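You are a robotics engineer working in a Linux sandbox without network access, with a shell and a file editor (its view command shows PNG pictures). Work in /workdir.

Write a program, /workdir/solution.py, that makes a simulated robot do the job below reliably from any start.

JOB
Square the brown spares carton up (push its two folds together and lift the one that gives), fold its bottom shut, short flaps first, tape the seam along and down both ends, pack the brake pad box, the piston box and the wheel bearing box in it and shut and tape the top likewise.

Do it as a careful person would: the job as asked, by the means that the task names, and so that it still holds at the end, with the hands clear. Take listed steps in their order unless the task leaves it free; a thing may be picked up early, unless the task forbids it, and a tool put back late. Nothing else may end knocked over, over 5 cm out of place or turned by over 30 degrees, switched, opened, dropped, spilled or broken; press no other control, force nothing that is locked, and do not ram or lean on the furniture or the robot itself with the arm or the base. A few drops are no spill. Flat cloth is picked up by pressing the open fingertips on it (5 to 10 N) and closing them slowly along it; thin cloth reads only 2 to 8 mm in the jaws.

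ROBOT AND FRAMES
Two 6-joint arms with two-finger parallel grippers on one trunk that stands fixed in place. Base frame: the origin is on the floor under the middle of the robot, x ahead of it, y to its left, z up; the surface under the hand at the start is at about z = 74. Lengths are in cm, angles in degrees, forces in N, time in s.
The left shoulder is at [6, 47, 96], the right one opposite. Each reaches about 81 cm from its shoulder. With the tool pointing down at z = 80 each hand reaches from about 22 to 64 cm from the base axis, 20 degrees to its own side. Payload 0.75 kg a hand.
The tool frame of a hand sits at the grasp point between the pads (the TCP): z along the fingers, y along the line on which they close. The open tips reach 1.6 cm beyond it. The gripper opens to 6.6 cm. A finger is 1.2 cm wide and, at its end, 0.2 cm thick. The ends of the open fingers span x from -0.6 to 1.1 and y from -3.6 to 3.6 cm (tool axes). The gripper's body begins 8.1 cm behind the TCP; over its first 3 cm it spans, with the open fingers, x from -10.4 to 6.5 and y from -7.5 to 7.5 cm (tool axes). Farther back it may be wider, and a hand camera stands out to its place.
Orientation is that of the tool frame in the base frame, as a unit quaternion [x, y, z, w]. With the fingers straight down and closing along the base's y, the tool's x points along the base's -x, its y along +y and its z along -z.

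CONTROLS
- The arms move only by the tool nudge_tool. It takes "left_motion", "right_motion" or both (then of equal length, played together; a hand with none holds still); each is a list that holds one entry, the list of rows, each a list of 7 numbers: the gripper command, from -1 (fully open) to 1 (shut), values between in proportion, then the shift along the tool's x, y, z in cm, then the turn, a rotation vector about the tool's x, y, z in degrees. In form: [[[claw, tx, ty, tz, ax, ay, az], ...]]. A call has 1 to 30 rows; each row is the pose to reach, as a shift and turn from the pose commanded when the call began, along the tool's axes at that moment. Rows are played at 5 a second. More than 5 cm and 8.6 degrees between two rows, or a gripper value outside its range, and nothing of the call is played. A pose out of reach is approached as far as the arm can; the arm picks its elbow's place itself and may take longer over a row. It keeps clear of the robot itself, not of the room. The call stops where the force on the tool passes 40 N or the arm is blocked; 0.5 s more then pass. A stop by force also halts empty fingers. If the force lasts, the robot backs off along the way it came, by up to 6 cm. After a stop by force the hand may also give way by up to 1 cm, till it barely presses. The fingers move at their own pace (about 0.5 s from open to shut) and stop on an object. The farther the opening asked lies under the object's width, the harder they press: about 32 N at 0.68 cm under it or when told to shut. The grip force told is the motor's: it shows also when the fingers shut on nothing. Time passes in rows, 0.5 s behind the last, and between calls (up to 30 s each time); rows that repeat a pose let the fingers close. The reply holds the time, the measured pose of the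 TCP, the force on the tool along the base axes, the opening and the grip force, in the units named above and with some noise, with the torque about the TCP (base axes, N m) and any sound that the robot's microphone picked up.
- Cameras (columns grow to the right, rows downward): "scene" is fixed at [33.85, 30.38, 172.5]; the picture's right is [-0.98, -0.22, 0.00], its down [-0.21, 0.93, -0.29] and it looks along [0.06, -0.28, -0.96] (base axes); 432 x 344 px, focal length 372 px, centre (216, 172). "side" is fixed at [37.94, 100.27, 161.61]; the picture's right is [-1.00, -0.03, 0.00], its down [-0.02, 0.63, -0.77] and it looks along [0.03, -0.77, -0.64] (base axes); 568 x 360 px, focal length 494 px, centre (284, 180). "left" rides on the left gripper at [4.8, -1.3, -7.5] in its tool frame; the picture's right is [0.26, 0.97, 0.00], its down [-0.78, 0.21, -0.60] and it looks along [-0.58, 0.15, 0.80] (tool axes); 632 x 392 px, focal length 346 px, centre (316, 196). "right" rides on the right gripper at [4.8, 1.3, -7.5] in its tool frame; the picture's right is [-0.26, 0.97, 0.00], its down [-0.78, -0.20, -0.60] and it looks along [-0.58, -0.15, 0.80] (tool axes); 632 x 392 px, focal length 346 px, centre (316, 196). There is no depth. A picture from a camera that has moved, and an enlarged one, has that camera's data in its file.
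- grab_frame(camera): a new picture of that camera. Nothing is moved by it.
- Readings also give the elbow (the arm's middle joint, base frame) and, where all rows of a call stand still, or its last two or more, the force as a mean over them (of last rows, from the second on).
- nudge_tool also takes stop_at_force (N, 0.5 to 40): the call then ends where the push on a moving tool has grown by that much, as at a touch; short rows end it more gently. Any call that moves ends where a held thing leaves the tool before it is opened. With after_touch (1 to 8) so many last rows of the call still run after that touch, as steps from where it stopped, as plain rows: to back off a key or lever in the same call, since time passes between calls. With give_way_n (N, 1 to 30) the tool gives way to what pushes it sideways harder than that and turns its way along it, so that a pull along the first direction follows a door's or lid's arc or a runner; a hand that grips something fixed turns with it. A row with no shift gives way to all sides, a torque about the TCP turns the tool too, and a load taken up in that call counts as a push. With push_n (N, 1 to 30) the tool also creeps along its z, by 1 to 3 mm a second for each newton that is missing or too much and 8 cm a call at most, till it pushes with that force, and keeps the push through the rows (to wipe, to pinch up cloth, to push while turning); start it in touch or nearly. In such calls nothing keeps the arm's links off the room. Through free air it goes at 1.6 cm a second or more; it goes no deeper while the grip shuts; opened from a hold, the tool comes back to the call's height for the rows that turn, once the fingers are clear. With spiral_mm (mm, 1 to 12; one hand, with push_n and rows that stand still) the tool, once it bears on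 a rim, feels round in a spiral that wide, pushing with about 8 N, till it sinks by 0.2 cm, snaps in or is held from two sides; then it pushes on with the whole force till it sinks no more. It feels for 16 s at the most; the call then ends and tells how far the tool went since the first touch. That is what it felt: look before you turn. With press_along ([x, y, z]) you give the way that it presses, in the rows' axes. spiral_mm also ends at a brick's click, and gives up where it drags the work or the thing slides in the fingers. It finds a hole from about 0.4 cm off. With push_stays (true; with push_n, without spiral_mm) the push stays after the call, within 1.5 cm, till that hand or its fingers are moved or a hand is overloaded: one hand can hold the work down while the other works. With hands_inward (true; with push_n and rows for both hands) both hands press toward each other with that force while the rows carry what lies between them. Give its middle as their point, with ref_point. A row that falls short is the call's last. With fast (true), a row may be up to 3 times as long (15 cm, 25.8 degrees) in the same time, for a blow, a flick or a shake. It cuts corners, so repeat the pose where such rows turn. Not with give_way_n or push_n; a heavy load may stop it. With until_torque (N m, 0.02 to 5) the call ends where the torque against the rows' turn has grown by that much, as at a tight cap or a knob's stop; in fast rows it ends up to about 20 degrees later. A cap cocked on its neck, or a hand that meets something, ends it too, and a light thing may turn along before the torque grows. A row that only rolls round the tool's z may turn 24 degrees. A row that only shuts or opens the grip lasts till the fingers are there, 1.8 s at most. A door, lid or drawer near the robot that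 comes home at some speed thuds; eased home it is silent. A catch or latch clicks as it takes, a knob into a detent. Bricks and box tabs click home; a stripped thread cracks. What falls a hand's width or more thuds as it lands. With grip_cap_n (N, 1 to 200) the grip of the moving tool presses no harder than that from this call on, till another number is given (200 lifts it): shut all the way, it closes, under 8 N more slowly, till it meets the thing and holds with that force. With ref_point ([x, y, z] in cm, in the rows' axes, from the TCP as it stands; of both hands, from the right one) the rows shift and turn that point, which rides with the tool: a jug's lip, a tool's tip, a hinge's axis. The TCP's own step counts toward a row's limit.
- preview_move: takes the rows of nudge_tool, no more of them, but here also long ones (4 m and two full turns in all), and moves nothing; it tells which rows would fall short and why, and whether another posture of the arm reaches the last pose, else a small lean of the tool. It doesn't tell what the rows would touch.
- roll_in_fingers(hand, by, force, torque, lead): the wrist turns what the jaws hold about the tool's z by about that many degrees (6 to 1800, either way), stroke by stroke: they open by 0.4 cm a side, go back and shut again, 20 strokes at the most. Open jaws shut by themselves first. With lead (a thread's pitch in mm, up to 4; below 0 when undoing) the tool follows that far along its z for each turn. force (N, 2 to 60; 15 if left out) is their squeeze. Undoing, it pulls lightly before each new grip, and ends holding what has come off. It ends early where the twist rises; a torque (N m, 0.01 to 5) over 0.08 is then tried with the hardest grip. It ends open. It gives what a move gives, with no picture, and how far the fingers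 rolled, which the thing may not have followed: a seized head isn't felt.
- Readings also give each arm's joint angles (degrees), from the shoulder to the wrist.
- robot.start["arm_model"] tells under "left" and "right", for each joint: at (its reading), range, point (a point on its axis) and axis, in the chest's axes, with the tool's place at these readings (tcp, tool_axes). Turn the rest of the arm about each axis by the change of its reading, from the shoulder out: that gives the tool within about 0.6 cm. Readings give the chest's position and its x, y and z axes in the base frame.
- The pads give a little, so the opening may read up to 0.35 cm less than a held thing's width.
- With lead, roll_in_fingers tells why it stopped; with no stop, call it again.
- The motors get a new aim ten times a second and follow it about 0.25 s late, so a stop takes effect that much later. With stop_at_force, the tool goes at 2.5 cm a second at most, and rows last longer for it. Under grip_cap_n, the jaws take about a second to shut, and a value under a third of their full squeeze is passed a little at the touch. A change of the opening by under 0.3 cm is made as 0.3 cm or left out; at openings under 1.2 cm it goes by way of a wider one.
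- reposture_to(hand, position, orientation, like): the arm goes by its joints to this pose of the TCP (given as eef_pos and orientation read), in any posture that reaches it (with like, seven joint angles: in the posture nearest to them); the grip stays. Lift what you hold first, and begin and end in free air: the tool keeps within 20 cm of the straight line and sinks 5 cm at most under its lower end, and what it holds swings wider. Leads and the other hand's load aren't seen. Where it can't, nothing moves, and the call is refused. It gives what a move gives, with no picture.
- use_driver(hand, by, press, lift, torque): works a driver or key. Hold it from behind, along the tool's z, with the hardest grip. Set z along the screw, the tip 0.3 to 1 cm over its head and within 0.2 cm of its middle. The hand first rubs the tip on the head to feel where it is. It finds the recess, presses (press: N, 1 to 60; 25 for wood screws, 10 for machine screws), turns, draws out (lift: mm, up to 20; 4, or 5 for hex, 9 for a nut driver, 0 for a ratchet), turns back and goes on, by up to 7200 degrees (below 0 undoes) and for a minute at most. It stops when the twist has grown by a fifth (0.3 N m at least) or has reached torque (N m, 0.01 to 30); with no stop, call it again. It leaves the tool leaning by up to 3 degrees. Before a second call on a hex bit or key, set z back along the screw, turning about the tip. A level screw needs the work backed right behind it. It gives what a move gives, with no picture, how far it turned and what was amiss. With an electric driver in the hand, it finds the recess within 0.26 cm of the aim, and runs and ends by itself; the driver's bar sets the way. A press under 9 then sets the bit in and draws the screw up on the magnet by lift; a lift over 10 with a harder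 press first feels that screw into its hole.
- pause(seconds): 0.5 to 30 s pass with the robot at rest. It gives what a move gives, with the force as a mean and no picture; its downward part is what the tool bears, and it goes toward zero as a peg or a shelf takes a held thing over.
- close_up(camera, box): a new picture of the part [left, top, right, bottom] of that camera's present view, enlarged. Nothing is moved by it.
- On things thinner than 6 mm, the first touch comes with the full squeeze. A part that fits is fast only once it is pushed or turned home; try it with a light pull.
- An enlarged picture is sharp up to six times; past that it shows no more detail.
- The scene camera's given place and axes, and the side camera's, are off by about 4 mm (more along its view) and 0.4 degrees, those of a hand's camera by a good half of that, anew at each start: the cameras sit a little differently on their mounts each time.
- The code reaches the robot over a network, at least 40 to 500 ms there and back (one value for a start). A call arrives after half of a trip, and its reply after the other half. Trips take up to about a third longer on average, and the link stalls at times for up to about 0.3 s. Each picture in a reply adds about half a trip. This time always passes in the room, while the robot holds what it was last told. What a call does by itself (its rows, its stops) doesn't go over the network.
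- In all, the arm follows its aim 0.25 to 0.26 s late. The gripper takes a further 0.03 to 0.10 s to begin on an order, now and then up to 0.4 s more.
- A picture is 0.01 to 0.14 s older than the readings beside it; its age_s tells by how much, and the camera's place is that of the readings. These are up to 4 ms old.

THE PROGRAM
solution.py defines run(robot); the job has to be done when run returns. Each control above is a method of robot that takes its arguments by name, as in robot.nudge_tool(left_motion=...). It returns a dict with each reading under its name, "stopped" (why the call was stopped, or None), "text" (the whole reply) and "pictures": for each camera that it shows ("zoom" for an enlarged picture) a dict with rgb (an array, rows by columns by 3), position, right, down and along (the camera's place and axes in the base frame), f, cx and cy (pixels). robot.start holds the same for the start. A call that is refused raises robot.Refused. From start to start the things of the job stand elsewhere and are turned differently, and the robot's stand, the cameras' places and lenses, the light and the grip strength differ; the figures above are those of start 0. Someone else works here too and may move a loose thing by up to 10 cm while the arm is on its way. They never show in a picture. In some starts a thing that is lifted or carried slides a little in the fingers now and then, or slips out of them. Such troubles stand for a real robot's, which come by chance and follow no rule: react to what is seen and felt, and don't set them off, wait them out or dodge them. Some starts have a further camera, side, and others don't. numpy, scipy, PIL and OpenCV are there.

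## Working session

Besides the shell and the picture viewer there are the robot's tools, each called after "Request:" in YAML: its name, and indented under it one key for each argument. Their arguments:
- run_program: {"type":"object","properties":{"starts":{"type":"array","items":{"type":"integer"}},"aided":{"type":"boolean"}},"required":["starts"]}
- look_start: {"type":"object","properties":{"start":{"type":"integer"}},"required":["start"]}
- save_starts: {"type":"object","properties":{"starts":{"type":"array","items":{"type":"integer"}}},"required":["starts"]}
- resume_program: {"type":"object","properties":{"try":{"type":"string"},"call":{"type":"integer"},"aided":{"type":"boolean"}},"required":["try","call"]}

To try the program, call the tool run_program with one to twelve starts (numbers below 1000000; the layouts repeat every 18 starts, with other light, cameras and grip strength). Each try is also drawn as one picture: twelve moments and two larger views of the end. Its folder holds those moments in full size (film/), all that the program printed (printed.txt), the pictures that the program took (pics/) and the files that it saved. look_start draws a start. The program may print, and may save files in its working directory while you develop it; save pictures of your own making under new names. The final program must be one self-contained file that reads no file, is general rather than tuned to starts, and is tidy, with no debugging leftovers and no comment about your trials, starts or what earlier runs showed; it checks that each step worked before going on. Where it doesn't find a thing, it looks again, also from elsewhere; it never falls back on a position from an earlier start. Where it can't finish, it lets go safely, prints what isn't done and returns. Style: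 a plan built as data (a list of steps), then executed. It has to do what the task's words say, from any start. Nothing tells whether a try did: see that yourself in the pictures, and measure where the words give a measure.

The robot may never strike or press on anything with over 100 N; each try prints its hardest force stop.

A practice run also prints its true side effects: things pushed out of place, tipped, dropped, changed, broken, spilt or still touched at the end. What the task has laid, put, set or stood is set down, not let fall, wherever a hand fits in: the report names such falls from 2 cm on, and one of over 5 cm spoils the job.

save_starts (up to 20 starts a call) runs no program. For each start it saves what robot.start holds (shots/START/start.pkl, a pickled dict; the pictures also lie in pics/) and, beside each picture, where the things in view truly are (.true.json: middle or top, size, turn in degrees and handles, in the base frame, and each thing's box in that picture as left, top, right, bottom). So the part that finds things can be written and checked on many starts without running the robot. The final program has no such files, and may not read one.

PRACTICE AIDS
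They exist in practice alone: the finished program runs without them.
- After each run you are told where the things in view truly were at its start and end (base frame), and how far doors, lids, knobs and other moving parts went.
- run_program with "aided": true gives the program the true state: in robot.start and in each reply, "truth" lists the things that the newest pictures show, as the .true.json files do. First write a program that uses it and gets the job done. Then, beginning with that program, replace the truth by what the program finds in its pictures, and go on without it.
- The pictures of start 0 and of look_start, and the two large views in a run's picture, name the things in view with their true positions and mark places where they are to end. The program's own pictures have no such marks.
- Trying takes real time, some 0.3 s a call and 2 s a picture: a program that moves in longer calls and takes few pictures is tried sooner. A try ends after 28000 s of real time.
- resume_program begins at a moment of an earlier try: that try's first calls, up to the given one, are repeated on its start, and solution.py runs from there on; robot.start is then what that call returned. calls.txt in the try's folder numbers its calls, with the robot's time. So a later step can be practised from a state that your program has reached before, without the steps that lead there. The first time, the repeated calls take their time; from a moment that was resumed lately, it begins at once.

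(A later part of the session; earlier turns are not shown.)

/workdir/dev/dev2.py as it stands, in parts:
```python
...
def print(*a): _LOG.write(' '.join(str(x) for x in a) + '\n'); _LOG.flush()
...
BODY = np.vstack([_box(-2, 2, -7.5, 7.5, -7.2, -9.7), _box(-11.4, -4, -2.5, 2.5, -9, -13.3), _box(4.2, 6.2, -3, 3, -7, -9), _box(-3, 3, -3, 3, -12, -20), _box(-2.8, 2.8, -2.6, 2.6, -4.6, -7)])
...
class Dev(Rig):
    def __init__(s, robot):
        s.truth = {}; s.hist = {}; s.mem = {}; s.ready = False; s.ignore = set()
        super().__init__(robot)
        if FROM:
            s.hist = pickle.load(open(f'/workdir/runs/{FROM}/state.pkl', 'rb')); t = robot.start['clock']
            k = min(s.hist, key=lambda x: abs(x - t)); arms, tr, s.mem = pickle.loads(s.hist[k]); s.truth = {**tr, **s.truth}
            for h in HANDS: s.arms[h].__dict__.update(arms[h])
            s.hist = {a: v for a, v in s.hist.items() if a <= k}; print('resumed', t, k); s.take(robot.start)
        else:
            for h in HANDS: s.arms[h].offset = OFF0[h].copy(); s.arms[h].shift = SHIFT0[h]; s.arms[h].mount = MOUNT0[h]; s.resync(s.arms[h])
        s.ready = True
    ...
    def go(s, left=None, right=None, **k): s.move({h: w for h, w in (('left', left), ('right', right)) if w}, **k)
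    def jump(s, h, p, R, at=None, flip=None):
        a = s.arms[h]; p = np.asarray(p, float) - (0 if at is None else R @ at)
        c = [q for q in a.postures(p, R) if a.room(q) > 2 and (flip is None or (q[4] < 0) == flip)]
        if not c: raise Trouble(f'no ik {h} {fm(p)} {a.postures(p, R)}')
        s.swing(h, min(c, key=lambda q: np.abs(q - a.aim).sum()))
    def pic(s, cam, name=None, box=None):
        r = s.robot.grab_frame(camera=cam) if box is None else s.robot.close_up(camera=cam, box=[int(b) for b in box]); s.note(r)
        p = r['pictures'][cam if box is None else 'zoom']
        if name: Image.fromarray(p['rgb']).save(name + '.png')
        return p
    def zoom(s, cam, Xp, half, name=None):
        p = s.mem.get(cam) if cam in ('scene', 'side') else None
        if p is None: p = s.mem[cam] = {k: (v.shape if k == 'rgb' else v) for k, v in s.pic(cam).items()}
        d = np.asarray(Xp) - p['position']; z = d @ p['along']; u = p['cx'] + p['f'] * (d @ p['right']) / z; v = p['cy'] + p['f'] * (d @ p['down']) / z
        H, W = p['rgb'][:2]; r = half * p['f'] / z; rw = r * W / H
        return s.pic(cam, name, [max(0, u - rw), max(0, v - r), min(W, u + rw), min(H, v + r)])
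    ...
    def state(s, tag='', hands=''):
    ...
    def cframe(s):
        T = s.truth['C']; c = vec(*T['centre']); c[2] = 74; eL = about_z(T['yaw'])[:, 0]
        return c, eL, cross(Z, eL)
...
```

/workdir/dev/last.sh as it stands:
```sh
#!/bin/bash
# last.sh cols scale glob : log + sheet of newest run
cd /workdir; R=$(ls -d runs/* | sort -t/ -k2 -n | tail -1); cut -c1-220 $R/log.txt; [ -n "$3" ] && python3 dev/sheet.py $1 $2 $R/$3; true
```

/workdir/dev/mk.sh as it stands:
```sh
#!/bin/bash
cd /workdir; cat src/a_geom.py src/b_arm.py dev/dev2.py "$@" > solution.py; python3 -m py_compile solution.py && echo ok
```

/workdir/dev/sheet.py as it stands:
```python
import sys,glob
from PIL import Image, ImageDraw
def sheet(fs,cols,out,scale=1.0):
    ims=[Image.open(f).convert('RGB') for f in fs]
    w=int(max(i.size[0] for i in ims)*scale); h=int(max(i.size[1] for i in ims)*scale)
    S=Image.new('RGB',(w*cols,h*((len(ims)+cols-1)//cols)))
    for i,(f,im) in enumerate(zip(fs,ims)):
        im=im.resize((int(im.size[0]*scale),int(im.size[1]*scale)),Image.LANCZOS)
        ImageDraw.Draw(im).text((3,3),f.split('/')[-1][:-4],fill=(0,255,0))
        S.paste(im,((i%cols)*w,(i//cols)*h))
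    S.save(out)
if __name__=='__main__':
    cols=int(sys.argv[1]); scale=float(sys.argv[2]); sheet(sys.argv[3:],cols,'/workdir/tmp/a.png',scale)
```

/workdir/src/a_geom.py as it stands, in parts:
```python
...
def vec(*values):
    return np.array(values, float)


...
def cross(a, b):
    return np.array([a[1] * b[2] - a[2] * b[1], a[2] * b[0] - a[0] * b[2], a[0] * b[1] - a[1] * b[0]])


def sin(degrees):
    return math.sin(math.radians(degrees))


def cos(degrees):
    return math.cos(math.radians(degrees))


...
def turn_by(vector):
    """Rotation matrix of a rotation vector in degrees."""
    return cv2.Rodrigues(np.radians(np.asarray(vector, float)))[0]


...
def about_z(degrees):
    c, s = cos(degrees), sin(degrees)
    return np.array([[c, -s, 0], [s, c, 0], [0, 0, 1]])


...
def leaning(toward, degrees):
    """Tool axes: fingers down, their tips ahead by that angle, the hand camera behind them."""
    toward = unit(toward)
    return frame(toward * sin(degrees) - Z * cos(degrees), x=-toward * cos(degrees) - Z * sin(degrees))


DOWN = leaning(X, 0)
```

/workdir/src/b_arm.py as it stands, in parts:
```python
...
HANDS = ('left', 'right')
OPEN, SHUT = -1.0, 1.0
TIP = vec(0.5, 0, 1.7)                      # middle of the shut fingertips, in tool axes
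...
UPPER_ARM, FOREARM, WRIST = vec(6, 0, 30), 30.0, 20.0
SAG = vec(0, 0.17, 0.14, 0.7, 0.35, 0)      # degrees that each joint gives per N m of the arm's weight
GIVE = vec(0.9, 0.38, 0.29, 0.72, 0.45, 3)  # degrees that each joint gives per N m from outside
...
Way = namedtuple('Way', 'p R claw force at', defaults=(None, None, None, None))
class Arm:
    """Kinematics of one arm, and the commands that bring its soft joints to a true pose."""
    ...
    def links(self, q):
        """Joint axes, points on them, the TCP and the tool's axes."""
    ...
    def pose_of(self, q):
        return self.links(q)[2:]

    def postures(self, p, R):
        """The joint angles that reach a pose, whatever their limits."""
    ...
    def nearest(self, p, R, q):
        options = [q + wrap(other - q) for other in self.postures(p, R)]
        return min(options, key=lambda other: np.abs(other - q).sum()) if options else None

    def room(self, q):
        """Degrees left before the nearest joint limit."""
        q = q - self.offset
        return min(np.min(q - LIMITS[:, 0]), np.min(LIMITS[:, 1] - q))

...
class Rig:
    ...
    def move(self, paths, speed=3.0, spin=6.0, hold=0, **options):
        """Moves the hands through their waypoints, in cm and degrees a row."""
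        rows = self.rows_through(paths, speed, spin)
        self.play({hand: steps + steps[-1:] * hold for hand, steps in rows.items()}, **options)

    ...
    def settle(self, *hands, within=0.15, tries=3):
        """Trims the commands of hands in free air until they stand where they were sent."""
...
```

Request:
resume_program:
  try: "028_start0"
  call: 20
  aided: true

```text
start 0: the program ran to its end; ended at 42 s after 3 calls; force stops 0; side effects: spares gun was pushed out of place; picture: runs/031_start0/film.png
truly, at the start (base frame, cm): brown spares carton middle [44.7, -6.8, 74.2], turned -95.0 degrees; brake pad box middle [35.7, 30.8, 75.5], turned -66.0 degrees; brown spares carton inside top [40.2, -6.5, 81.8], turned -95.0 degrees; piston box middle [56.8, 17.9, 76.6], turned -100.0 degrees; wheel bearing box middle [49.8, 30.1, 75.4], turned -20.0 degrees; brown spares carton left bottom flap middle [36.5, -3.1, 74.8], turned to 0.0 degrees (shut 90.0, open 0.0); brown spares carton front bottom flap middle [35.8, -6.1, 74.2], turned to 0.0 degrees (shut 90.0, open 0.0); brown spares carton left wall middle [44.9, -3.8, 74.8], turned to 2.0 degrees (shut 90.0, open 0.0); brown spares carton back bottom flap middle [34.5, -21.0, 75.1], turned to 0.0 degrees (shut 90.0, open 0.0); brown spares carton back wall middle [43.3, -21.8, 75.1], turned to 178.0 degrees (shut 90.0, open 0.0); brown spares carton left top flap middle [53.4, -4.6, 74.8], turned to 0.0 degrees (shut 90.0, open 0.0); brown spares carton front top flap middle [53.5, -7.6, 74.2], turned to 0.0 degrees (shut 90.0, open 0.0); brown spares carton back top flap middle [52.2, -22.6, 75.1], turned to 0.0 degrees (shut 90.0, open 0.0); leaflet middle [71.5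, -12.5, 87.3], turned -109.0 degrees
truly, at the end (base frame, cm): brown spares carton middle [44.7, -6.8, 74.2], turned -95.0 degrees; brake pad box middle [35.7, 30.8, 75.5], turned -66.0 degrees; brown spares carton inside top [40.2, -6.5, 81.8], turned -95.0 degrees; piston box middle [56.8, 17.9, 76.6], turned -100.0 degrees; wheel bearing box middle [49.8, 30.1, 75.4], turned -20.0 degrees; brown spares carton front bottom flap middle [35.8, -6.1, 74.2], turned to 0.0 degrees (shut 90.0, open 0.0); brown spares carton left bottom flap middle [36.5, -3.1, 74.8], turned to 0.0 degrees (shut 90.0, open 0.0); brown spares carton right wall middle [43.1, -24.8, 74.4], turned to 2.0 degrees (shut 90.0, open 0.0); brown spares carton right bottom flap middle [34.6, -24.0, 74.4], turned to -0.0 degrees (shut 90.0, open 0.0); brown spares carton back wall middle [43.3, -21.8, 75.1], turned to 178.0 degrees (shut 90.0, open 0.0); brown spares carton right top flap middle [51.5, -25.5, 74.4], turned to -0.0 degrees (shut 90.0, open 0.0); brown spares carton back bottom flap middle [34.5, -21.0, 75.1], turned to 0.0 degrees (shut 90.0, open 0.0); brown spares carton back top flap middle [52.2, -22.6, 75.1], turned to 0.0 degrees (shut 90.0, open 0.0); brown spares carton left wall middle [44.9, -3.8, 74.8], turned to 2.0 degrees (shut 90.0, open 0.0); red tape gun middle [44.1, -58.2, 76.9], turned 0.0 degrees; brown spares carton left top flap middle [53.4, -4.6, 74.8], turned to 0.0 degrees (shut 90.0, open 0.0)
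truly, parts that move: brown spares carton left bottom flap turns from 90 (shut) to 0 (open) degrees: 0 at the start, 0 to 0 on the way, 0 at the end; brown spares carton front bottom flap turns from 90 (shut) to 0 (open) degrees: 0 at the start, 0 to 0 on the way, 0 at the end; brown spares carton left wall turns from 90 (shut) to 0 (open) degrees: 2 at the start, 2 to 2 on the way, 2 at the end; brown spares carton back bottom flap turns from 90 (shut) to 0 (open) degrees: 0 at the start, 0 to 0 on the way, 0 at the end; brown spares carton back wall turns from 90 (shut) to 0 (open) degrees: 178 at the start, 178 to 178 on the way, 178 at the end; brown spares carton left top flap turns from 90 (shut) to 0 (open) degrees: 0 at the start, 0 to 0 on the way, 0 at the end; brown spares carton front top flap turns from 90 (shut) to 0 (open) degrees: 0 at the start, 0 to 0 on the way, 0 at the end; brown spares carton back top flap turns from 90 (shut) to 0 (open) degrees: 0 at the start, 0 to 0 on the way, 0 at the end
```

```bash
cd /workdir && dev/last.sh 2 0.8 'a*.png'
```

```text
resumed 35.4 35.4
[(array([ 74.,  59.,  61., -39.,  54.,   2.]), np.float64(10.379238133598726)), (array([  74.,   59.,   61.,  141.,  -54., -178.]), np.float64(-3.1033845738778894))]
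   >> 41.8 ["left hand out of reach, approached as far as the arm can=row 3 (row 3: the arm would meet the robot's body; short by 1.9 cm and 0.0 degrees)"]
TROUBLE a move ended early: out of reach , line 432, Traceback (most recent call last):
  File "/workdir/dev/sheet.py", line 13, in <module>
    cols=int(sys.argv[1]); scale=float(sys.argv[2]); sheet(sys.argv[3:],cols,'/workdir/tmp/a.png',scale)
                                                     ~~~~~^^^^^^^^^^^^^^^^^^^^^^^^^^^^^^^^^^^^^^^^^^^^^^
  File "/workdir/dev/sheet.py", line 4, in sheet
    ims=[Image.open(f).convert('RGB') for f in fs]
         ~~~~~~~~~~^^^
    fp = builtins.open(filename, "rb")
FileNotFoundError: [Errno 2] No such file or directory: 'runs/031_start0/a*.png'
```

```bash
cd /workdir && sed -i 's/al=33; RL=frame(eH\*sin(al)-Z\*cos(al),x=-eL)/RL=leaning(eH,24)/; s/P=c+1.0\*eL-12.3\*eH/P=c+1.0*eL-12.65*eH/' dev/e20.py && dev/mk.sh dev/e20.py
```

```text
ok
```

Request:
resume_program:
  try: "028_start0"
  call: 20
  aided: true

```text
start 0: the program ran to its end; ended at 64 s after 20 calls; force stops 0; side effects: spares gun was pushed out of place; spares carton left bottom is still touched; picture: runs/032_start0/film.png
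truly, at the start (base frame, cm): brown spares carton middle [44.7, -6.8, 74.2], turned -95.0 degrees; brake pad box middle [35.7, 30.8, 75.5], turned -66.0 degrees; brown spares carton inside top [40.2, -6.5, 81.8], turned -95.0 degrees; piston box middle [56.8, 17.9, 76.6], turned -100.0 degrees; wheel bearing box middle [49.8, 30.1, 75.4], turned -20.0 degrees; brown spares carton left bottom flap middle [36.5, -3.1, 74.8], turned to 0.0 degrees (shut 90.0, open 0.0); brown spares carton front bottom flap middle [35.8, -6.1, 74.2], turned to 0.0 degrees (shut 90.0, open 0.0); brown spares carton left wall middle [44.9, -3.8, 74.8], turned to 2.0 degrees (shut 90.0, open 0.0); brown spares carton back bottom flap middle [34.5, -21.0, 75.1], turned to 0.0 degrees (shut 90.0, open 0.0); brown spares carton back wall middle [43.3, -21.8, 75.1], turned to 178.0 degrees (shut 90.0, open 0.0); brown spares carton left top flap middle [53.4, -4.6, 74.8], turned to 0.0 degrees (shut 90.0, open 0.0); brown spares carton front top flap middle [53.5, -7.6, 74.2], turned to 0.0 degrees (shut 90.0, open 0.0); brown spares carton back top flap middle [52.2, -22.6, 75.1], turned to 0.0 degrees (shut 90.0, open 0.0); leaflet middle [71.5, -12.5, 87.3], turned -109.0 degrees
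truly, at the end (base frame, cm): brown spares carton middle [44.7, -6.8, 74.2], turned -95.0 degrees; brake pad box middle [35.7, 30.8, 75.5], turned -66.0 degrees; brown spares carton inside top [40.3, -6.4, 81.9], turned -95.0 degrees; piston box middle [56.8, 17.9, 76.6], turned -100.0 degrees; wheel bearing box middle [49.8, 30.1, 75.4], turned -20.0 degrees; brown spares carton front bottom flap middle [35.9, -6.0, 74.2], turned to -0.0 degrees (shut 90.0, open 0.0); brown spares carton left bottom flap middle [36.5, -3.1, 74.8], turned to 0.5 degrees (shut 90.0, open 0.0); brown spares carton back wall middle [43.5, -21.7, 75.1], turned to 178.0 degrees (shut 90.0, open 0.0); brown spares carton left wall middle [45.0, -3.8, 74.8], turned to 2.0 degrees (shut 90.0, open 0.0); brown spares carton right top flap middle [51.8, -25.4, 74.4], turned to -0.0 degrees (shut 90.0, open 0.0); brown spares carton back bottom flap middle [34.7, -21.0, 75.1], turned to 0.0 degrees (shut 90.0, open 0.0); brown spares carton back top flap middle [52.4, -22.4, 75.1], turned to 0.0 degrees (shut 90.0, open 0.0); brown spares carton left top flap middle [53.5, -4.4, 74.8], turned to 0.0 degrees (shut 90.0, open 0.0); brown spares carton front top flap middle [53.6, -7.5, 74.2], turned to 0.0 degrees (shut 90.0, open 0.0); red tape gun middle [44.1, -58.2, 76.9], turned 0.0 degrees; leaflet middle [71.5, -12.5, 87.3], turned -109.0 degrees
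truly, parts that move: brown spares carton left bottom flap turns from 90 (shut) to 0 (open) degrees: 0 at the start, 0 to 0.6 on the way, 0.5 at the end; brown spares carton front bottom flap turns from 90 (shut) to 0 (open) degrees: 0 at the start, 0 to 0 on the way, -0 at the end; brown spares carton left wall turns from 90 (shut) to 0 (open) degrees: 2 at the start, 2 to 2 on the way, 2 at the end; brown spares carton back bottom flap turns from 90 (shut) to 0 (open) degrees: 0 at the start, 0 to 0 on the way, 0 at the end; brown spares carton back wall turns from 90 (shut) to 0 (open) degrees: 178 at the start, 178 to 178 on the way, 178 at the end; brown spares carton left top flap turns from 90 (shut) to 0 (open) degrees: 0 at the start, 0 to 0 on the way, 0 at the end; brown spares carton front top flap turns from 90 (shut) to 0 (open) degrees: 0 at the start, 0 to 0 on the way, 0 at the end; brown spares carton back top flap turns from 90 (shut) to 0 (open) degrees: 0 at the start, 0 to 0 on the way, 0 at the end
```

```bash
cd /workdir && dev/last.sh 2 0.8 'a*.png'
```

```text
resumed 35.4 35.4
[(array([ 72.,  60.,  58., -27.,  56.,  81.]), np.float64(10.227977860233118)), (array([ 72.,  60.,  58., 153., -56., -99.]), np.float64(10.227977860233118))]
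[46.5] touch C(44.7 -6.8 74.2) y-95 t0 W(2.0) b(0 0 0 0) t(0 0 0 0) |l(30.6 -6.3 73.9) e(0.0 0.3 -0.1) F(-3 9 5) |r(42.1 -34.8 74.0) e(-0.2 -0.1 -0.0) F(-4 -2 2)
[50.1] hover C(44.7 -6.8 74.2) y-95 t0 W(2.0) b(0 0 0 0) t(0 0 0 0) |l(30.9 -6.6 74.7) e(0.1 0.0 0.0) F(2 -8 -4)
[51.8] in C(44.7 -6.8 74.2) y-95 t0 W(2.0) b(0 0 0 0) t(0 0 0 0) |l(32.5 -6.7 75.1) e(0.1 -0.0 0.4) F(-2 8 2)
[53.5] down C(44.7 -6.9 74.2) y-95 t0 W(2.0) b(1 0 0 0) t(0 0 0 0) |l(32.5 -6.7 74.7) e(0.1 -0.0 0.5) F(-2 2 14)
[55.9] contact C(44.7 -6.9 74.2) y-95 t0 W(2.0) b(1 0 0 0) t(0 0 0 0) |l(32.5 -6.7 74.7) e(0.1 0.0 0.5) F(-1 1 16) |r(42.5 -32.4 74.6) e(0.1 -0.2 0.1) F(-3 -8 2)
[57.6] lift8 C(44.7 -6.8 74.2) y-95 t0 W(2.0) b(0 0 0 0) t(0 0 0 0) |l(32.6 -6.7 74.8) e(0.2 0.0 0.5) F(-2 0 15) |r(42.3 -31.2 76.2) e(-0.2 0.9 0.1) F(4 1 -5)
[60.1] lift16 C(44.7 -6.8 74.2) y-95 t0 W(2.0) b(0 0 0 0) t(0 0 0 0) |l(32.6 -6.7 74.8) e(0.2 0.0 0.5) F(-2 1 15) |r(42.2 -30.8 78.2) e(-0.4 0.8 0.1) F(0 0 -3)
[63.3] lift30 C(44.7 -6.8 74.2) y-95 t0 W(2.0) b(0 0 0 0) t(0 0 0 0) |l(32.6 -6.7 74.8) e(0.2 0.0 0.5) F(0 1 14) |r(42.4 -29.4 81.6) e(-0.2 0.8 0.1) F(0 -1 -3)
```

View /workdir/tmp/a.png

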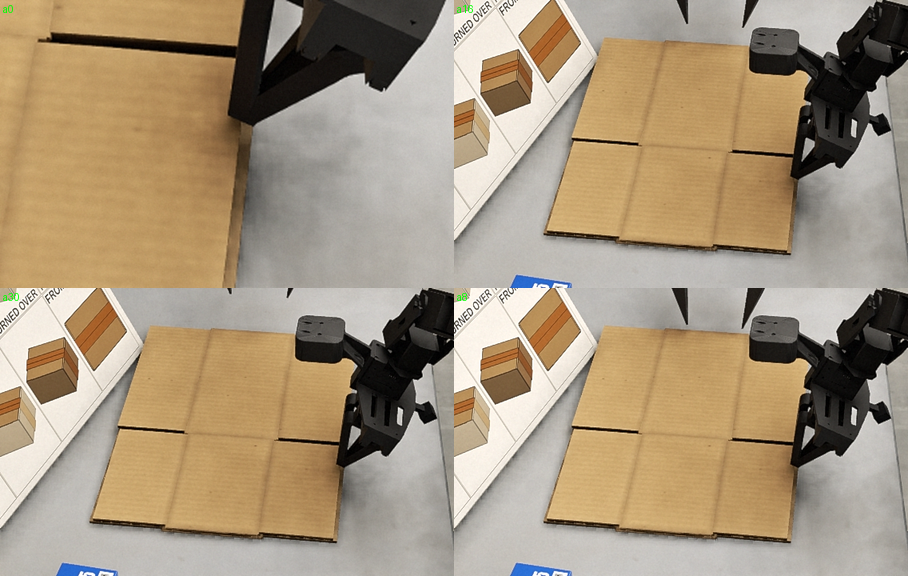

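```bash
cd /workdir && cat > dev/e20.py <<'EOF'
FROM='028_start0'
LEAD=vec(0,0,1.7); TRAIL=vec(1,0,1.7)
def main(b):
    b.pic('scene'); c,eL,eH=b.cframe(); A=c-10.5*eL; B=c+10.5*eL; C=c+25.5*eL
    RL=leaning(eH,32); RC=leaning(-eL,25)
    P=c+2.0*eL-12.55*eH
    b.go(left=[Way(P-2*eH+10*Z,RL,SHUT,at=TIP)],right=[Way(C+3*eL+10*Z,RC,OPEN,at=TRAIL)])
    b.go(left=[Way(P-2*eH+2*Z,RL,SHUT,at=TRAIL)],right=[Way(C+2.5*eL+2*Z,RC,at=TRAIL)]); b.settle('left','right')
    b.go(left=[Way(P-2*eH,RL,force=-5*Z,at=TRAIL)],right=[Way(C+2.5*eL,RC,force=-2*Z,at=TRAIL)],speed=0.7,hold=1); b.state('touch','lr')
    b.go(left=[Way(P-0.1*eH,RL,force=-6*Z,at=TRAIL)],speed=0.4,hold=1); b.zoom('side',P,4,'a0'); b.state('in','l')
    b.go(right=[Way(C+0.4*Z,RC,force=-4*eL,at=LEAD)],speed=0.5); b.state('contact','lr')
    for th in (6,14,30):
        b.go(right=[Way(B+15*(cos(th)*eL+sin(th)*Z)-0.4*Z,RC,force=-5*eL,at=LEAD)],speed=0.5); b.zoom('side',c+7*eL,16,f'a{th}'); b.state(f'lift{th}','lr')
EOF
dev/mk.sh dev/e20.py
```

```text
ok
```

Request:
resume_program:
  try: "028_start0"
  call: 20
  aided: true

```text
start 0: the program ran to its end; ended at 59 s after 16 calls; force stops 0; side effects: spares gun was pushed out of place; picture: runs/033_start0/film.png
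truly, at the start (base frame, cm): brown spares carton middle [44.7, -6.8, 74.2], turned -95.0 degrees; brake pad box middle [35.7, 30.8, 75.5], turned -66.0 degrees; brown spares carton inside top [40.2, -6.5, 81.8], turned -95.0 degrees; piston box middle [56.8, 17.9, 76.6], turned -100.0 degrees; wheel bearing box middle [49.8, 30.1, 75.4], turned -20.0 degrees; brown spares carton left bottom flap middle [36.5, -3.1, 74.8], turned to 0.0 degrees (shut 90.0, open 0.0); brown spares carton front bottom flap middle [35.8, -6.1, 74.2], turned to 0.0 degrees (shut 90.0, open 0.0); brown spares carton left wall middle [44.9, -3.8, 74.8], turned to 2.0 degrees (shut 90.0, open 0.0); brown spares carton back bottom flap middle [34.5, -21.0, 75.1], turned to 0.0 degrees (shut 90.0, open 0.0); brown spares carton back wall middle [43.3, -21.8, 75.1], turned to 178.0 degrees (shut 90.0, open 0.0); brown spares carton left top flap middle [53.4, -4.6, 74.8], turned to 0.0 degrees (shut 90.0, open 0.0); brown spares carton front top flap middle [53.5, -7.6, 74.2], turned to 0.0 degrees (shut 90.0, open 0.0); brown spares carton back top flap middle [52.2, -22.6, 75.1], turned to 0.0 degrees (shut 90.0, open 0.0); leaflet middle [71.5, -12.5, 87.3], turned -109.0 degrees
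truly, at the end (base frame, cm): brown spares carton middle [44.7, -5.6, 74.2], turned -95.0 degrees; brake pad box middle [35.7, 30.8, 75.5], turned -66.0 degrees; brown spares carton inside top [40.3, -5.2, 81.8], turned -95.0 degrees; piston box middle [56.8, 17.9, 76.6], turned -100.0 degrees; wheel bearing box middle [49.8, 30.1, 75.4], turned -20.0 degrees; brown spares carton front bottom flap middle [35.9, -4.9, 74.2], turned to 0.0 degrees (shut 90.0, open 0.0); brown spares carton left bottom flap middle [36.5, -1.9, 74.8], turned to 0.0 degrees (shut 90.0, open 0.0); brown spares carton right wall middle [43.2, -23.6, 74.4], turned to 2.0 degrees (shut 90.0, open 0.0); brown spares carton back wall middle [43.5, -20.5, 75.1], turned to 178.0 degrees (shut 90.0, open 0.0); brown spares carton back bottom flap middle [34.6, -19.8, 75.1], turned to 0.0 degrees (shut 90.0, open 0.0); brown spares carton right top flap middle [51.7, -24.2, 74.4], turned to -0.0 degrees (shut 90.0, open 0.0); brown spares carton back top flap middle [52.3, -21.3, 75.1], turned to 0.0 degrees (shut 90.0, open 0.0); brown spares carton left wall middle [45.0, -2.6, 74.8], turned to 2.0 degrees (shut 90.0, open 0.0); brown spares carton front top flap middle [53.6, -6.3, 74.2], turned to 0.0 degrees (shut 90.0, open 0.0); brown spares carton left top flap middle [53.4, -3.3, 74.8], turned to 0.0 degrees (shut 90.0, open 0.0); red tape gun middle [44.1, -58.2, 76.9], turned 0.0 degrees
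truly, parts that move: brown spares carton left bottom flap turns from 90 (shut) to 0 (open) degrees: 0 at the start, 0 to 0 on the way, 0 at the end; brown spares carton front bottom flap turns from 90 (shut) to 0 (open) degrees: 0 at the start, 0 to 0 on the way, 0 at the end; brown spares carton left wall turns from 90 (shut) to 0 (open) degrees: 2 at the start, 2 to 2 on the way, 2 at the end; brown spares carton back bottom flap turns from 90 (shut) to 0 (open) degrees: 0 at the start, 0 to 0 on the way, 0 at the end; brown spares carton back wall turns from 90 (shut) to 0 (open) degrees: 178 at the start, 178 to 178 on the way, 178 at the end; brown spares carton left top flap turns from 90 (shut) to 0 (open) degrees: 0 at the start, 0 to 0 on the way, 0 at the end; brown spares carton front top flap turns from 90 (shut) to 0 (open) degrees: 0 at the start, 0 to 0 on the way, 0 at the end; brown spares carton back top flap turns from 90 (shut) to 0 (open) degrees: 0 at the start, 0 to 0 on the way, 0 at the end
```

```bash
cd /workdir && dev/last.sh 2 0.8 'a*.png'
```

```text
resumed 35.4 35.4
[46.4] touch C(44.7 -6.8 74.2) y-95 t0 W(2.0) b(0 0 0 0) t(0 0 0 0) |l(29.9 -7.3 73.7) e(-0.2 0.3 -0.3) F(-4 11 10) |r(42.2 -34.6 74.0) e(-0.1 0.1 0.0) F(-2 0 1)
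[48.5] in C(44.7 -6.8 74.2) y-95 t0 W(2.0) b(0 0 0 0) t(0 0 0 0) |l(30.3 -7.9 73.7) e(-1.7 -0.2 -0.3) F(-8 11 14)
[50.9] contact C(44.7 -5.7 74.2) y-95 t0 W(2.0) b(0 0 0 0) t(0 0 0 0) |l(30.3 -7.9 73.7) e(-1.6 -0.2 -0.3) F(-8 9 14) |r(42.2 -31.3 74.7) e(-0.2 0.9 0.3) F(-4 -1 1)
[52.2] lift6 C(44.7 -5.6 74.2) y-95 t0 W(2.0) b(0 0 0 0) t(0 0 0 0) |l(30.3 -7.9 73.7) e(-1.6 -0.2 -0.3) F(-7 8 14) |r(42.3 -30.9 75.4) e(-0.2 1.2 0.2) F(1 0 -4)
[54.9] lift14 C(44.7 -5.6 74.2) y-95 t0 W(2.0) b(0 0 0 0) t(0 0 0 0) |l(30.3 -7.9 73.7) e(-1.6 -0.2 -0.3) F(-6 9 14) |r(42.1 -30.7 77.3) e(-0.4 1.1 0.1) F(-1 0 -4)
[58.5] lift30 C(44.7 -5.6 74.2) y-95 t0 W(2.0) b(0 0 0 0) t(0 0 0 0) |l(30.3 -7.9 73.7) e(-1.6 -0.2 -0.3) F(-7 8 13) |r(42.4 -29.2 81.3) e(-0.2 1.0 0.2) F(0 0 -4)
```

```bash
cd /workdir
cat > dev/e21.py <<'EOF'
def main(b):
    rng=np.random.default_rng(int(b.reply['left_eef_pos'][0]*100)); data=[]
    b.go(left=[Way(vec(34,28,100),DOWN)],right=[Way(vec(34,-28,100),DOWN)])
    for k in range(8):
        tg={}
        for h,sg in (('left',1),('right',-1)):
            a=b.arms[h]
            while True:
                p=vec(rng.uniform(30,46),sg*rng.uniform(10,36),rng.uniform(85,100) if k%2 else rng.uniform(85,88)); t=rng.uniform(-80,20)*sg
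                R=leaning(about_z(t)@X,rng.uniform(0,55))@about_z(rng.choice([0,0,-90*sg]))
                s=[q for q in a.postures(p,R) if a.room(q)>12 and q[2]>35 and q[4]>20]
                if s and (p+BODY@R.T)[:,1].dot(np.full(len(BODY),0))==0 and ((p+BODY@R.T)[:,1]*sg).min()>4 and (p+BODY@R.T)[:,0].max()<52 and (p+BODY@R.T)[:,2].min()>85: break
            b.jump(h,p,R,flip=False); tg[h]=p,R
        for n in range(10):
            sc=rng.choice([0.4,1,2.2]); sp=rng.choice([0.5,1,3]); q0={h:b.arms[h].joints for h in tg}
            try: b.move({h:[Way(p+rng.uniform(-1,1,3)*sc,R@turn_by(rng.uniform(-1,1,3)*sc*(n%3==0)))] for h,(p,R) in tg.items()},speed=sp)
            except Trouble as e: print(e); break
            for h in tg:
                a=b.arms[h]; qc=a.nearest(a.sent[0]+a.shift,a.sent[1],a.read)
                data.append((h,k,sp,a.aim-a.offset,a.lean.copy(),qc,a.read.copy(),q0[h]-a.offset))
    pickle.dump(data,open('trk.pkl','wb'))
EOF
dev/mk.sh dev/e21.py
```

```text
ok
```

Request:
run_program:
  starts: [0,5,11]

```text
start 0: the program ran to its end; ended at 162 s after 97 calls; force stops 0; side effects: none; picture: runs/034_start0/film.png
truly, at the start (base frame, cm): brown spares carton middle [44.7, -6.8, 74.2], turned -95.0 degrees; brake pad box middle [35.7, 30.8, 75.5], turned -66.0 degrees; brown spares carton inside top [40.2, -6.5, 81.8], turned -95.0 degrees; piston box middle [56.8, 17.9, 76.6], turned -100.0 degrees; wheel bearing box middle [49.8, 30.1, 75.4], turned -20.0 degrees; brown spares carton left bottom flap middle [36.5, -3.1, 74.8], turned to 0.0 degrees (shut 90.0, open 0.0); brown spares carton front bottom flap middle [35.8, -6.1, 74.2], turned to 0.0 degrees (shut 90.0, open 0.0); brown spares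 carton left wall middle [44.9, -3.8, 74.8], turned to 2.0 degrees (shut 90.0, open 0.0); brown spares carton back bottom flap middle [34.5, -21.0, 75.1], turned to 0.0 degrees (shut 90.0, open 0.0); brown spares carton back wall middle [43.3, -21.8, 75.1], turned to 178.0 degrees (shut 90.0, open 0.0); brown spares carton left top flap middle [53.4, -4.6, 74.8], turned to 0.0 degrees (shut 90.0, open 0.0); brown spares carton front top flap middle [53.5, -7.6, 74.2], turned to 0.0 degrees (shut 90.0, open 0.0); brown spares carton back top flap middle [52.2, -22.6, 75.1], turned to 0.0 degrees (shut 90.0, open 0.0); leaflet middle [71.5, -12.5, 87.3], turned -109.0 degrees
truly, at the end (base frame, cm): brown spares carton middle [44.7, -6.8, 74.2], turned -95.0 degrees; brake pad box middle [35.7, 30.8, 75.5], turned -66.0 degrees; brown spares carton inside top [40.2, -6.5, 81.8], turned -95.0 degrees; piston box middle [56.8, 17.9, 76.6], turned -100.0 degrees; wheel bearing box middle [49.8, 30.1, 75.4], turned -20.0 degrees; brown spares carton right bottom flap middle [34.6, -24.0, 74.4], turned to -0.0 degrees (shut 90.0, open 0.0); brown spares carton back bottom flap middle [34.5, -21.0, 75.1], turned to 0.0 degrees (shut 90.0, open 0.0); red tape gun middle [44.4, -43.5, 76.9], turned 0.0 degrees; brown spares carton back wall middle [43.3, -21.8, 75.1], turned to 178.0 degrees (shut 90.0, open 0.0); brown spares carton back top flap middle [52.2, -22.6, 75.1], turned to 0.0 degrees (shut 90.0, open 0.0); brown spares carton front bottom flap middle [35.8, -6.1, 74.2], turned to 0.0 degrees (shut 90.0, open 0.0); brown spares carton left bottom flap middle [36.5, -3.1, 74.8], turned to 0.0 degrees (shut 90.0, open 0.0); brown spares carton left wall middle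 [44.9, -3.8, 74.8], turned to 2.0 degrees (shut 90.0, open 0.0); brown spares carton front top flap middle [53.5, -7.6, 74.2], turned to 0.0 degrees (shut 90.0, open 0.0); brown spares carton left top flap middle [53.4, -4.6, 74.8], turned to 0.0 degrees (shut 90.0, open 0.0)
truly, parts that move: brown spares carton left bottom flap turns from 90 (shut) to 0 (open) degrees: 0 at the start, 0 to 0 on the way, 0 at the end; brown spares carton front bottom flap turns from 90 (shut) to 0 (open) degrees: 0 at the start, 0 to 0 on the way, 0 at the end; brown spares carton left wall turns from 90 (shut) to 0 (open) degrees: 2 at the start, 2 to 2 on the way, 2 at the end; brown spares carton back bottom flap turns from 90 (shut) to 0 (open) degrees: 0 at the start, 0 to 0 on the way, 0 at the end; brown spares carton back wall turns from 90 (shut) to 0 (open) degrees: 178 at the start, 178 to 178 on the way, 178 at the end; brown spares carton left top flap turns from 90 (shut) to 0 (open) degrees: 0 at the start, 0 to 0 on the way, 0 at the end; brown spares carton front top flap turns from 90 (shut) to 0 (open) degrees: 0 at the start, 0 to 0 on the way, 0 at the end; brown spares carton back top flap turns from 90 (shut) to 0 (open) degrees: 0 at the start, 0 to 0 on the way, 0 at the end

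start 5: the program ran to its end; ended at 148 s after 97 calls; force stops 0; side effects: none; picture: runs/034_start5/film.png
truly, at the start (base frame, cm): brown spares carton middle [38.3, -10.9, 74.2], turned -77.0 degrees; brake pad box middle [32.5, 8.5, 75.5], turned 80.0 degrees; brown spares carton inside top [34.0, -11.9, 81.8], turned -77.0 degrees; piston box middle [42.3, 27.4, 76.6], turned 59.0 degrees; wheel bearing box middle [55.1, 9.6, 75.4], turned -143.0 degrees; brown spares carton left bottom flap middle [29.4, -9.9, 74.8], turned to 0.0 degrees (shut 90.0, open 0.0); brown spares carton front bottom flap middle [29.7, -12.9, 74.2], turned to 0.0 degrees (shut 90.0, open 0.0); brown spares carton left wall middle [37.7, -7.9, 74.8], turned to 2.0 degrees (shut 90.0, open 0.0); brown spares carton back bottom flap middle [33.1, -27.5, 75.1], turned to 0.0 degrees (shut 90.0, open 0.0); brown spares carton back wall middle [41.8, -25.5, 75.1], turned to 178.0 degrees (shut 90.0, open 0.0); brown spares carton left top flap middle [45.9, -6.0, 74.8], turned to 0.0 degrees (shut 90.0, open 0.0); brown spares carton front top flap middle [47.0, -8.8, 74.2], turned to 0.0 degrees (shut 90.0, open 0.0); brown spares carton back top flap middle [50.4, -23.4, 75.1], turned to 0.0 degrees (shut 90.0, open 0.0)
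truly, at the end (base frame, cm): brown spares carton middle [38.3, -10.9, 74.2], turned -77.0 degrees; brake pad box middle [32.5, 8.5, 75.5], turned 80.0 degrees; brown spares carton inside top [34.0, -11.9, 81.8], turned -77.0 degrees; piston box middle [42.3, 27.4, 76.6], turned 59.0 degrees; wheel bearing box middle [55.1, 9.6, 75.4], turned -143.0 degrees; brown spares carton back bottom flap middle [33.1, -27.5, 75.1], turned to 0.0 degrees (shut 90.0, open 0.0); brown spares carton back wall middle [41.8, -25.5, 75.1], turned to 178.0 degrees (shut 90.0, open 0.0); brown spares carton back top flap middle [50.4, -23.4, 75.1], turned to 0.0 degrees (shut 90.0, open 0.0); brown spares carton front bottom flap middle [29.7, -12.9, 74.2], turned to 0.0 degrees (shut 90.0, open 0.0); red tape gun middle [49.4, -48.5, 76.9], turned 0.0 degrees; brown spares carton left bottom flap middle [29.4, -9.9, 74.8], turned to 0.0 degrees (shut 90.0, open 0.0); brown spares carton left wall middle [37.7, -7.9, 74.8], turned to 2.0 degrees (shut 90.0, open 0.0); brown spares carton front top flap middle [47.0, -8.8, 74.2], turned to 0.0 degrees (shut 90.0, open 0.0); brown spares carton left top flap middle [45.9, -6.0, 74.8], turned to 0.0 degrees (shut 90.0, open 0.0)
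truly, parts that move: brown spares carton left bottom flap turns from 90 (shut) to 0 (open) degrees: 0 at the start, 0 to 0 on the way, 0 at the end; brown spares carton front bottom flap turns from 90 (shut) to 0 (open) degrees: 0 at the start, 0 to 0 on the way, 0 at the end; brown spares carton left wall turns from 90 (shut) to 0 (open) degrees: 2 at the start, 2 to 2 on the way, 2 at the end; brown spares carton back bottom flap turns from 90 (shut) to 0 (open) degrees: 0 at the start, 0 to 0 on the way, 0 at the end; brown spares carton back wall turns from 90 (shut) to 0 (open) degrees: 178 at the start, 178 to 178 on the way, 178 at the end; brown spares carton left top flap turns from 90 (shut) to 0 (open) degrees: 0 at the start, 0 to 0 on the way, 0 at the end; brown spares carton front top flap turns from 90 (shut) to 0 (open) degrees: 0 at the start, 0 to 0 on the way, 0 at the end; brown spares carton back top flap turns from 90 (shut) to 0 (open) degrees: 0 at the start, 0 to 0 on the way, 0 at the end

start 11: the program ran to its end; ended at 130 s after 97 calls; force stops 0; side effects: none; picture: runs/034_start11/film.png
truly, at the start (base frame, cm): brown spares carton middle [45.0, -16.1, 74.2], turned -74.0 degrees; brake pad box middle [32.7, 8.4, 75.5], turned 34.0 degrees; brown spares carton inside top [40.7, -17.3, 81.8], turned -74.0 degrees; piston box middle [50.1, 12.2, 76.6], turned -77.0 degrees; wheel bearing box middle [42.1, 27.1, 75.4], turned -138.0 degrees; brown spares carton left bottom flap middle [36.0, -15.5, 74.8], turned to 0.0 degrees (shut 90.0, open 0.0); brown spares carton front bottom flap middle [36.5, -18.5, 74.2], turned to 0.0 degrees (shut 90.0, open 0.0); brown spares carton back bottom flap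 middle [40.7, -32.9, 75.1], turned to 0.0 degrees (shut 90.0, open 0.0); brown spares carton left wall middle [44.2, -13.2, 74.8], turned to 2.0 degrees (shut 90.0, open 0.0); brown spares carton right bottom flap middle [41.9, -35.7, 74.4], turned to -0.0 degrees (shut 90.0, open 0.0); brown spares carton back wall middle [49.2, -30.5, 75.1], turned to 178.0 degrees (shut 90.0, open 0.0); brown spares carton right wall middle [50.1, -33.4, 74.4], turned to 2.0 degrees (shut 90.0, open 0.0); brown spares carton left top flap middle [52.3, -10.8, 74.8], turned to 0.0 degrees (shut 90.0, open 0.0); brown spares carton front top flap middle [53.6, -13.6, 74.2], turned to 0.0 degrees (shut 90.0, open 0.0); brown spares carton back top flap middle [57.7, -28.0, 75.1], turned to 0.0 degrees (shut 90.0, open 0.0); brown spares carton right top flap middle [58.2, -31.0, 74.4], turned to -0.0 degrees (shut 90.0, open 0.0)
truly, at the end (base frame, cm): brown spares carton middle [45.0, -16.1, 74.2], turned -74.0 degrees; brake pad box middle [32.7, 8.4, 75.5], turned 34.0 degrees; brown spares carton inside top [40.7, -17.3, 81.8], turned -74.0 degrees; piston box middle [50.1, 12.2, 76.6], turned -77.0 degrees; wheel bearing box middle [42.1, 27.1, 75.4], turned -138.0 degrees; brown spares carton back bottom flap middle [40.7, -32.9, 75.1], turned to 0.0 degrees (shut 90.0, open 0.0); brown spares carton right bottom flap middle [41.9, -35.7, 74.4], turned to -0.0 degrees (shut 90.0, open 0.0); brown spares carton back wall middle [49.2, -30.5, 75.1], turned to 178.0 degrees (shut 90.0, open 0.0); brown spares carton front bottom flap middle [36.5, -18.5, 74.2], turned to 0.0 degrees (shut 90.0, open 0.0); brown spares carton right wall middle [50.1, -33.4, 74.4], turned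 to 2.0 degrees (shut 90.0, open 0.0); brown spares carton left bottom flap middle [36.0, -15.5, 74.8], turned to 0.0 degrees (shut 90.0, open 0.0); brown spares carton left wall middle [44.2, -13.2, 74.8], turned to 2.0 degrees (shut 90.0, open 0.0); brown spares carton left top flap middle [52.3, -10.8, 74.8], turned to 0.0 degrees (shut 90.0, open 0.0); red tape gun middle [44.4, -53.5, 76.9], turned 0.0 degrees; brown spares carton front top flap middle [53.6, -13.6, 74.2], turned to 0.0 degrees (shut 90.0, open 0.0); brown spares carton back top flap middle [57.7, -28.0, 75.1], turned to 0.0 degrees (shut 90.0, open 0.0)
truly, parts that move: brown spares carton left bottom flap turns from 90 (shut) to 0 (open) degrees: 0 at the start, 0 to 0 on the way, 0 at the end; brown spares carton front bottom flap turns from 90 (shut) to 0 (open) degrees: 0 at the start, 0 to 0 on the way, 0 at the end; brown spares carton back bottom flap turns from 90 (shut) to 0 (open) degrees: 0 at the start, 0 to 0 on the way, 0 at the end; brown spares carton left wall turns from 90 (shut) to 0 (open) degrees: 2 at the start, 2 to 2 on the way, 2 at the end; brown spares carton right bottom flap turns from 90 (shut) to 0 (open) degrees: -0 at the start, -0 to -0 on the way, -0 at the end; brown spares carton back wall turns from 90 (shut) to 0 (open) degrees: 178 at the start, 178 to 178 on the way, 178 at the end; brown spares carton right wall turns from 90 (shut) to 0 (open) degrees: 2 at the start, 2 to 2 on the way, 2 at the end; brown spares carton left top flap turns from 90 (shut) to 0 (open) degrees: 0 at the start, 0 to 0 on the way, 0 at the end
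```

```bash
cd /workdir; cat cal/env.py; cat > cal/trk3.py <<'EOF'
exec(open('/workdir/src/a_geom.py').read()); exec(open('/workdir/src/b_arm.py').read())
import pickle
np.set_printoptions(precision=2,suppress=True,linewidth=170)
def wt(a,q):
    axes,points,p,R=a.links(q); tq=lambda pl,pu: np.einsum('ij,ij->i',axes,np.cross(pl-points,pu))/100
    elbow,wrist=points[2],points[3]; w=np.zeros(6)
    for j,m,mid in ((2,0.8,0.3*a.shoulder+0.7*elbow),(3,0.73,0.4*elbow+0.6*wrist),(5,0.12,wrist+4*R[:,2]),(6,0.6,wrist+R@vec(-1,0,9.5))): w[:j]+=tq(mid,-9.81*m*Z)[:j]
    return w
if __name__=='__main__':
  for st in (0,5,11):
    D=pickle.load(open(f'/workdir/runs/034_start{st}/trk.pkl','rb'))
    for h in HANDS:
        a=Arm(h,vec(6,47*(1 if h=='left' else -1),96)); d=[x for x in D if x[0]==h]
        W=np.array([wt(a,x[3]) for x in d]); E=np.array([x[6]-x[5] for x in d]); M=np.array([x[6]-x[7] for x in d]); A=np.array([x[6]-x[3] for x in d])
        pe=np.array([a.pose_of(x[6])[0]-a.pose_of(x[3])[0] for x in d])
        o=f'{st} {h[0]} pos {pe.mean(0)} sd {pe.std(0)} |'
        for j in range(5):
            m=np.abs(M[:,j])>0.15; s=np.sign(M[m,j])
            F=np.c_[W[m,j],-s,-s*np.abs(W[m,j])] if j in(1,) else (np.c_[W[m,j],-s] if j else np.c_[-s])
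            c=np.linalg.lstsq(F,E[m,j],rcond=None)[0]; o+=f' {c} r{np.std(F@c-E[m,j]):.2f}'
        print(o)
EOF
python3 cal/trk3.py
```

```text
import sys,os; os.chdir('/workdir/tmp')
import builtins
for f in ('src/a_geom.py','src/b_arm.py','dev/dev2.py'): exec(open('/workdir/'+f).read())
print=builtins.print
ARMS={h:Arm(h,vec(6,47*s,96)) for h,s in zip(HANDS,(1,-1))}
def readq(r,h):
    a=r[h+'_joint angles']; q=vec(*a[:2],*a[3:]); return ARMS[h].nearest(vec(*r[h+'_eef_pos']),Rotation.from_quat(r[h+'_orientation']).as_matrix(),q)
0 l pos [-0.01  0.    0.01] sd [0.06 0.06 0.08] | [0.16] r0.14 [0.16 0.22 0.08] r0.13 [0.14 0.36] r0.15 [0.7  0.14] r0.34 [0.33 0.17] r0.20
0 r pos [-0.   -0.01  0.01] sd [0.07 0.07 0.12] | [0.21] r0.16 [0.16 0.21 0.1 ] r0.17 [0.14 0.47] r0.23 [0.61 0.17] r0.36 [0.24 0.28] r0.23
5 l pos [-0.02  0.01 -0.01] sd [0.07 0.07 0.11] | [0.17] r0.16 [0.16 0.17 0.1 ] r0.14 [0.15 0.43] r0.16 [0.5  0.16] r0.34 [-0.03  0.23] r0.22
5 r pos [0.01 0.   0.02] sd [0.09 0.08 0.12] | [0.15] r0.12 [0.16 0.29 0.07] r0.14 [0.15 0.49] r0.18 [0.74 0.22] r0.27 [-0.01  0.23] r0.21
11 l pos [-0.01  0.02  0.01] sd [0.06 0.06 0.08] | [0.13] r0.12 [0.16 0.22 0.08] r0.09 [0.15 0.38] r0.17 [0.93 0.12] r0.35 [0.15 0.23] r0.19
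11 r pos [-0.01  0.   -0.01] sd [0.08 0.07 0.09] | [0.14] r0.15 [0.17 0.2  0.11] r0.12 [0.14 0.5 ] r0.15 [0.76 0.14] r0.32 [0.48 0.19] r0.22
```

```bash
cd /workdir
sed -i 's/^SAG = vec(0, 0.17, 0.14, 0.7, 0.35, 0) /SAG = vec(0, 0.16, 0.145, 0.7, 0.2, 0) /; s/^STICK = .*/STICK = vec(0.16, 0.22, 0.43, 0.16, 0.22, 0.08)/; s/^STICK_PER_LOAD = .*/STICK_PER_LOAD = vec(0, 0.085, 0, 0, 0, 0)/' src/b_arm.py
python3 - <<'EOF'
import re
s=open('/workdir/dev/dev2.py').read()
s=s.replace("for h in HANDS: s.arms[h].__dict__.update(arms[h])","for h in HANDS: s.arms[h].__dict__.update(arms[h])")
open('/workdir/dev/dev2.py','w').write(s)
EOF
cat > dev/e20.py <<'EOF'
FROM='028_start0'
LEAD=vec(0,0,1.7); TRAIL=vec(1,0,1.7)
def main(b):
    b.pic('scene'); c,eL,eH=b.cframe(); A=c-10.5*eL; B=c+10.5*eL; C=c+25.5*eL
    RL=leaning(eH,32); RC=leaning(-eL,25)
    P=c+2.0*eL-12.55*eH
    b.jump('left',P-2*eH+14*Z,RL,TIP,flip=False); b.jump('right',C+3*eL+14*Z,RC,TIP,flip=False)
    b.go(left=[Way(P-2*eH+2*Z,RL,SHUT,at=TRAIL)],right=[Way(C+2.5*eL+2*Z,RC,OPEN,at=TRAIL)]); b.state('air','lr')
    b.go(left=[Way(P-2*eH,RL,force=-2*Z,at=TRAIL)],right=[Way(C+2.5*eL,RC,force=-2*Z,at=TRAIL)],speed=0.7,hold=1); b.state('touch','lr')
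    b.go(left=[Way(P-2*eH+0.2*Z,RL,at=TRAIL),Way(P-0.2*eH+0.2*Z,RL,at=TRAIL)],right=[Way(C+2.5*eL+0.2*Z,RC,at=TRAIL),Way(C+1.3*eL+0.2*Z,RC,at=TRAIL)],speed=0.5); b.state('in','lr')
    b.go(left=[Way(P-0.2*eH,RL,force=-6*Z,at=TRAIL)],speed=0.4,hold=1); b.zoom('side',P,4,'a0'); b.state('down','l')
    b.go(right=[Way(C+0.6*Z,RC,force=-4*eL,at=LEAD)],speed=0.5); b.state('contact','lr')
    for th in (6,14,30):
        b.go(right=[Way(B+15*(cos(th)*eL+sin(th)*Z)-0.2*Z,RC,force=-5*eL,at=LEAD)],speed=0.5); b.zoom('side',c+7*eL,16,f'a{th}'); b.state(f'lift{th}','lr')
EOF
dev/mk.sh dev/e20.py
```

```text
ok
```

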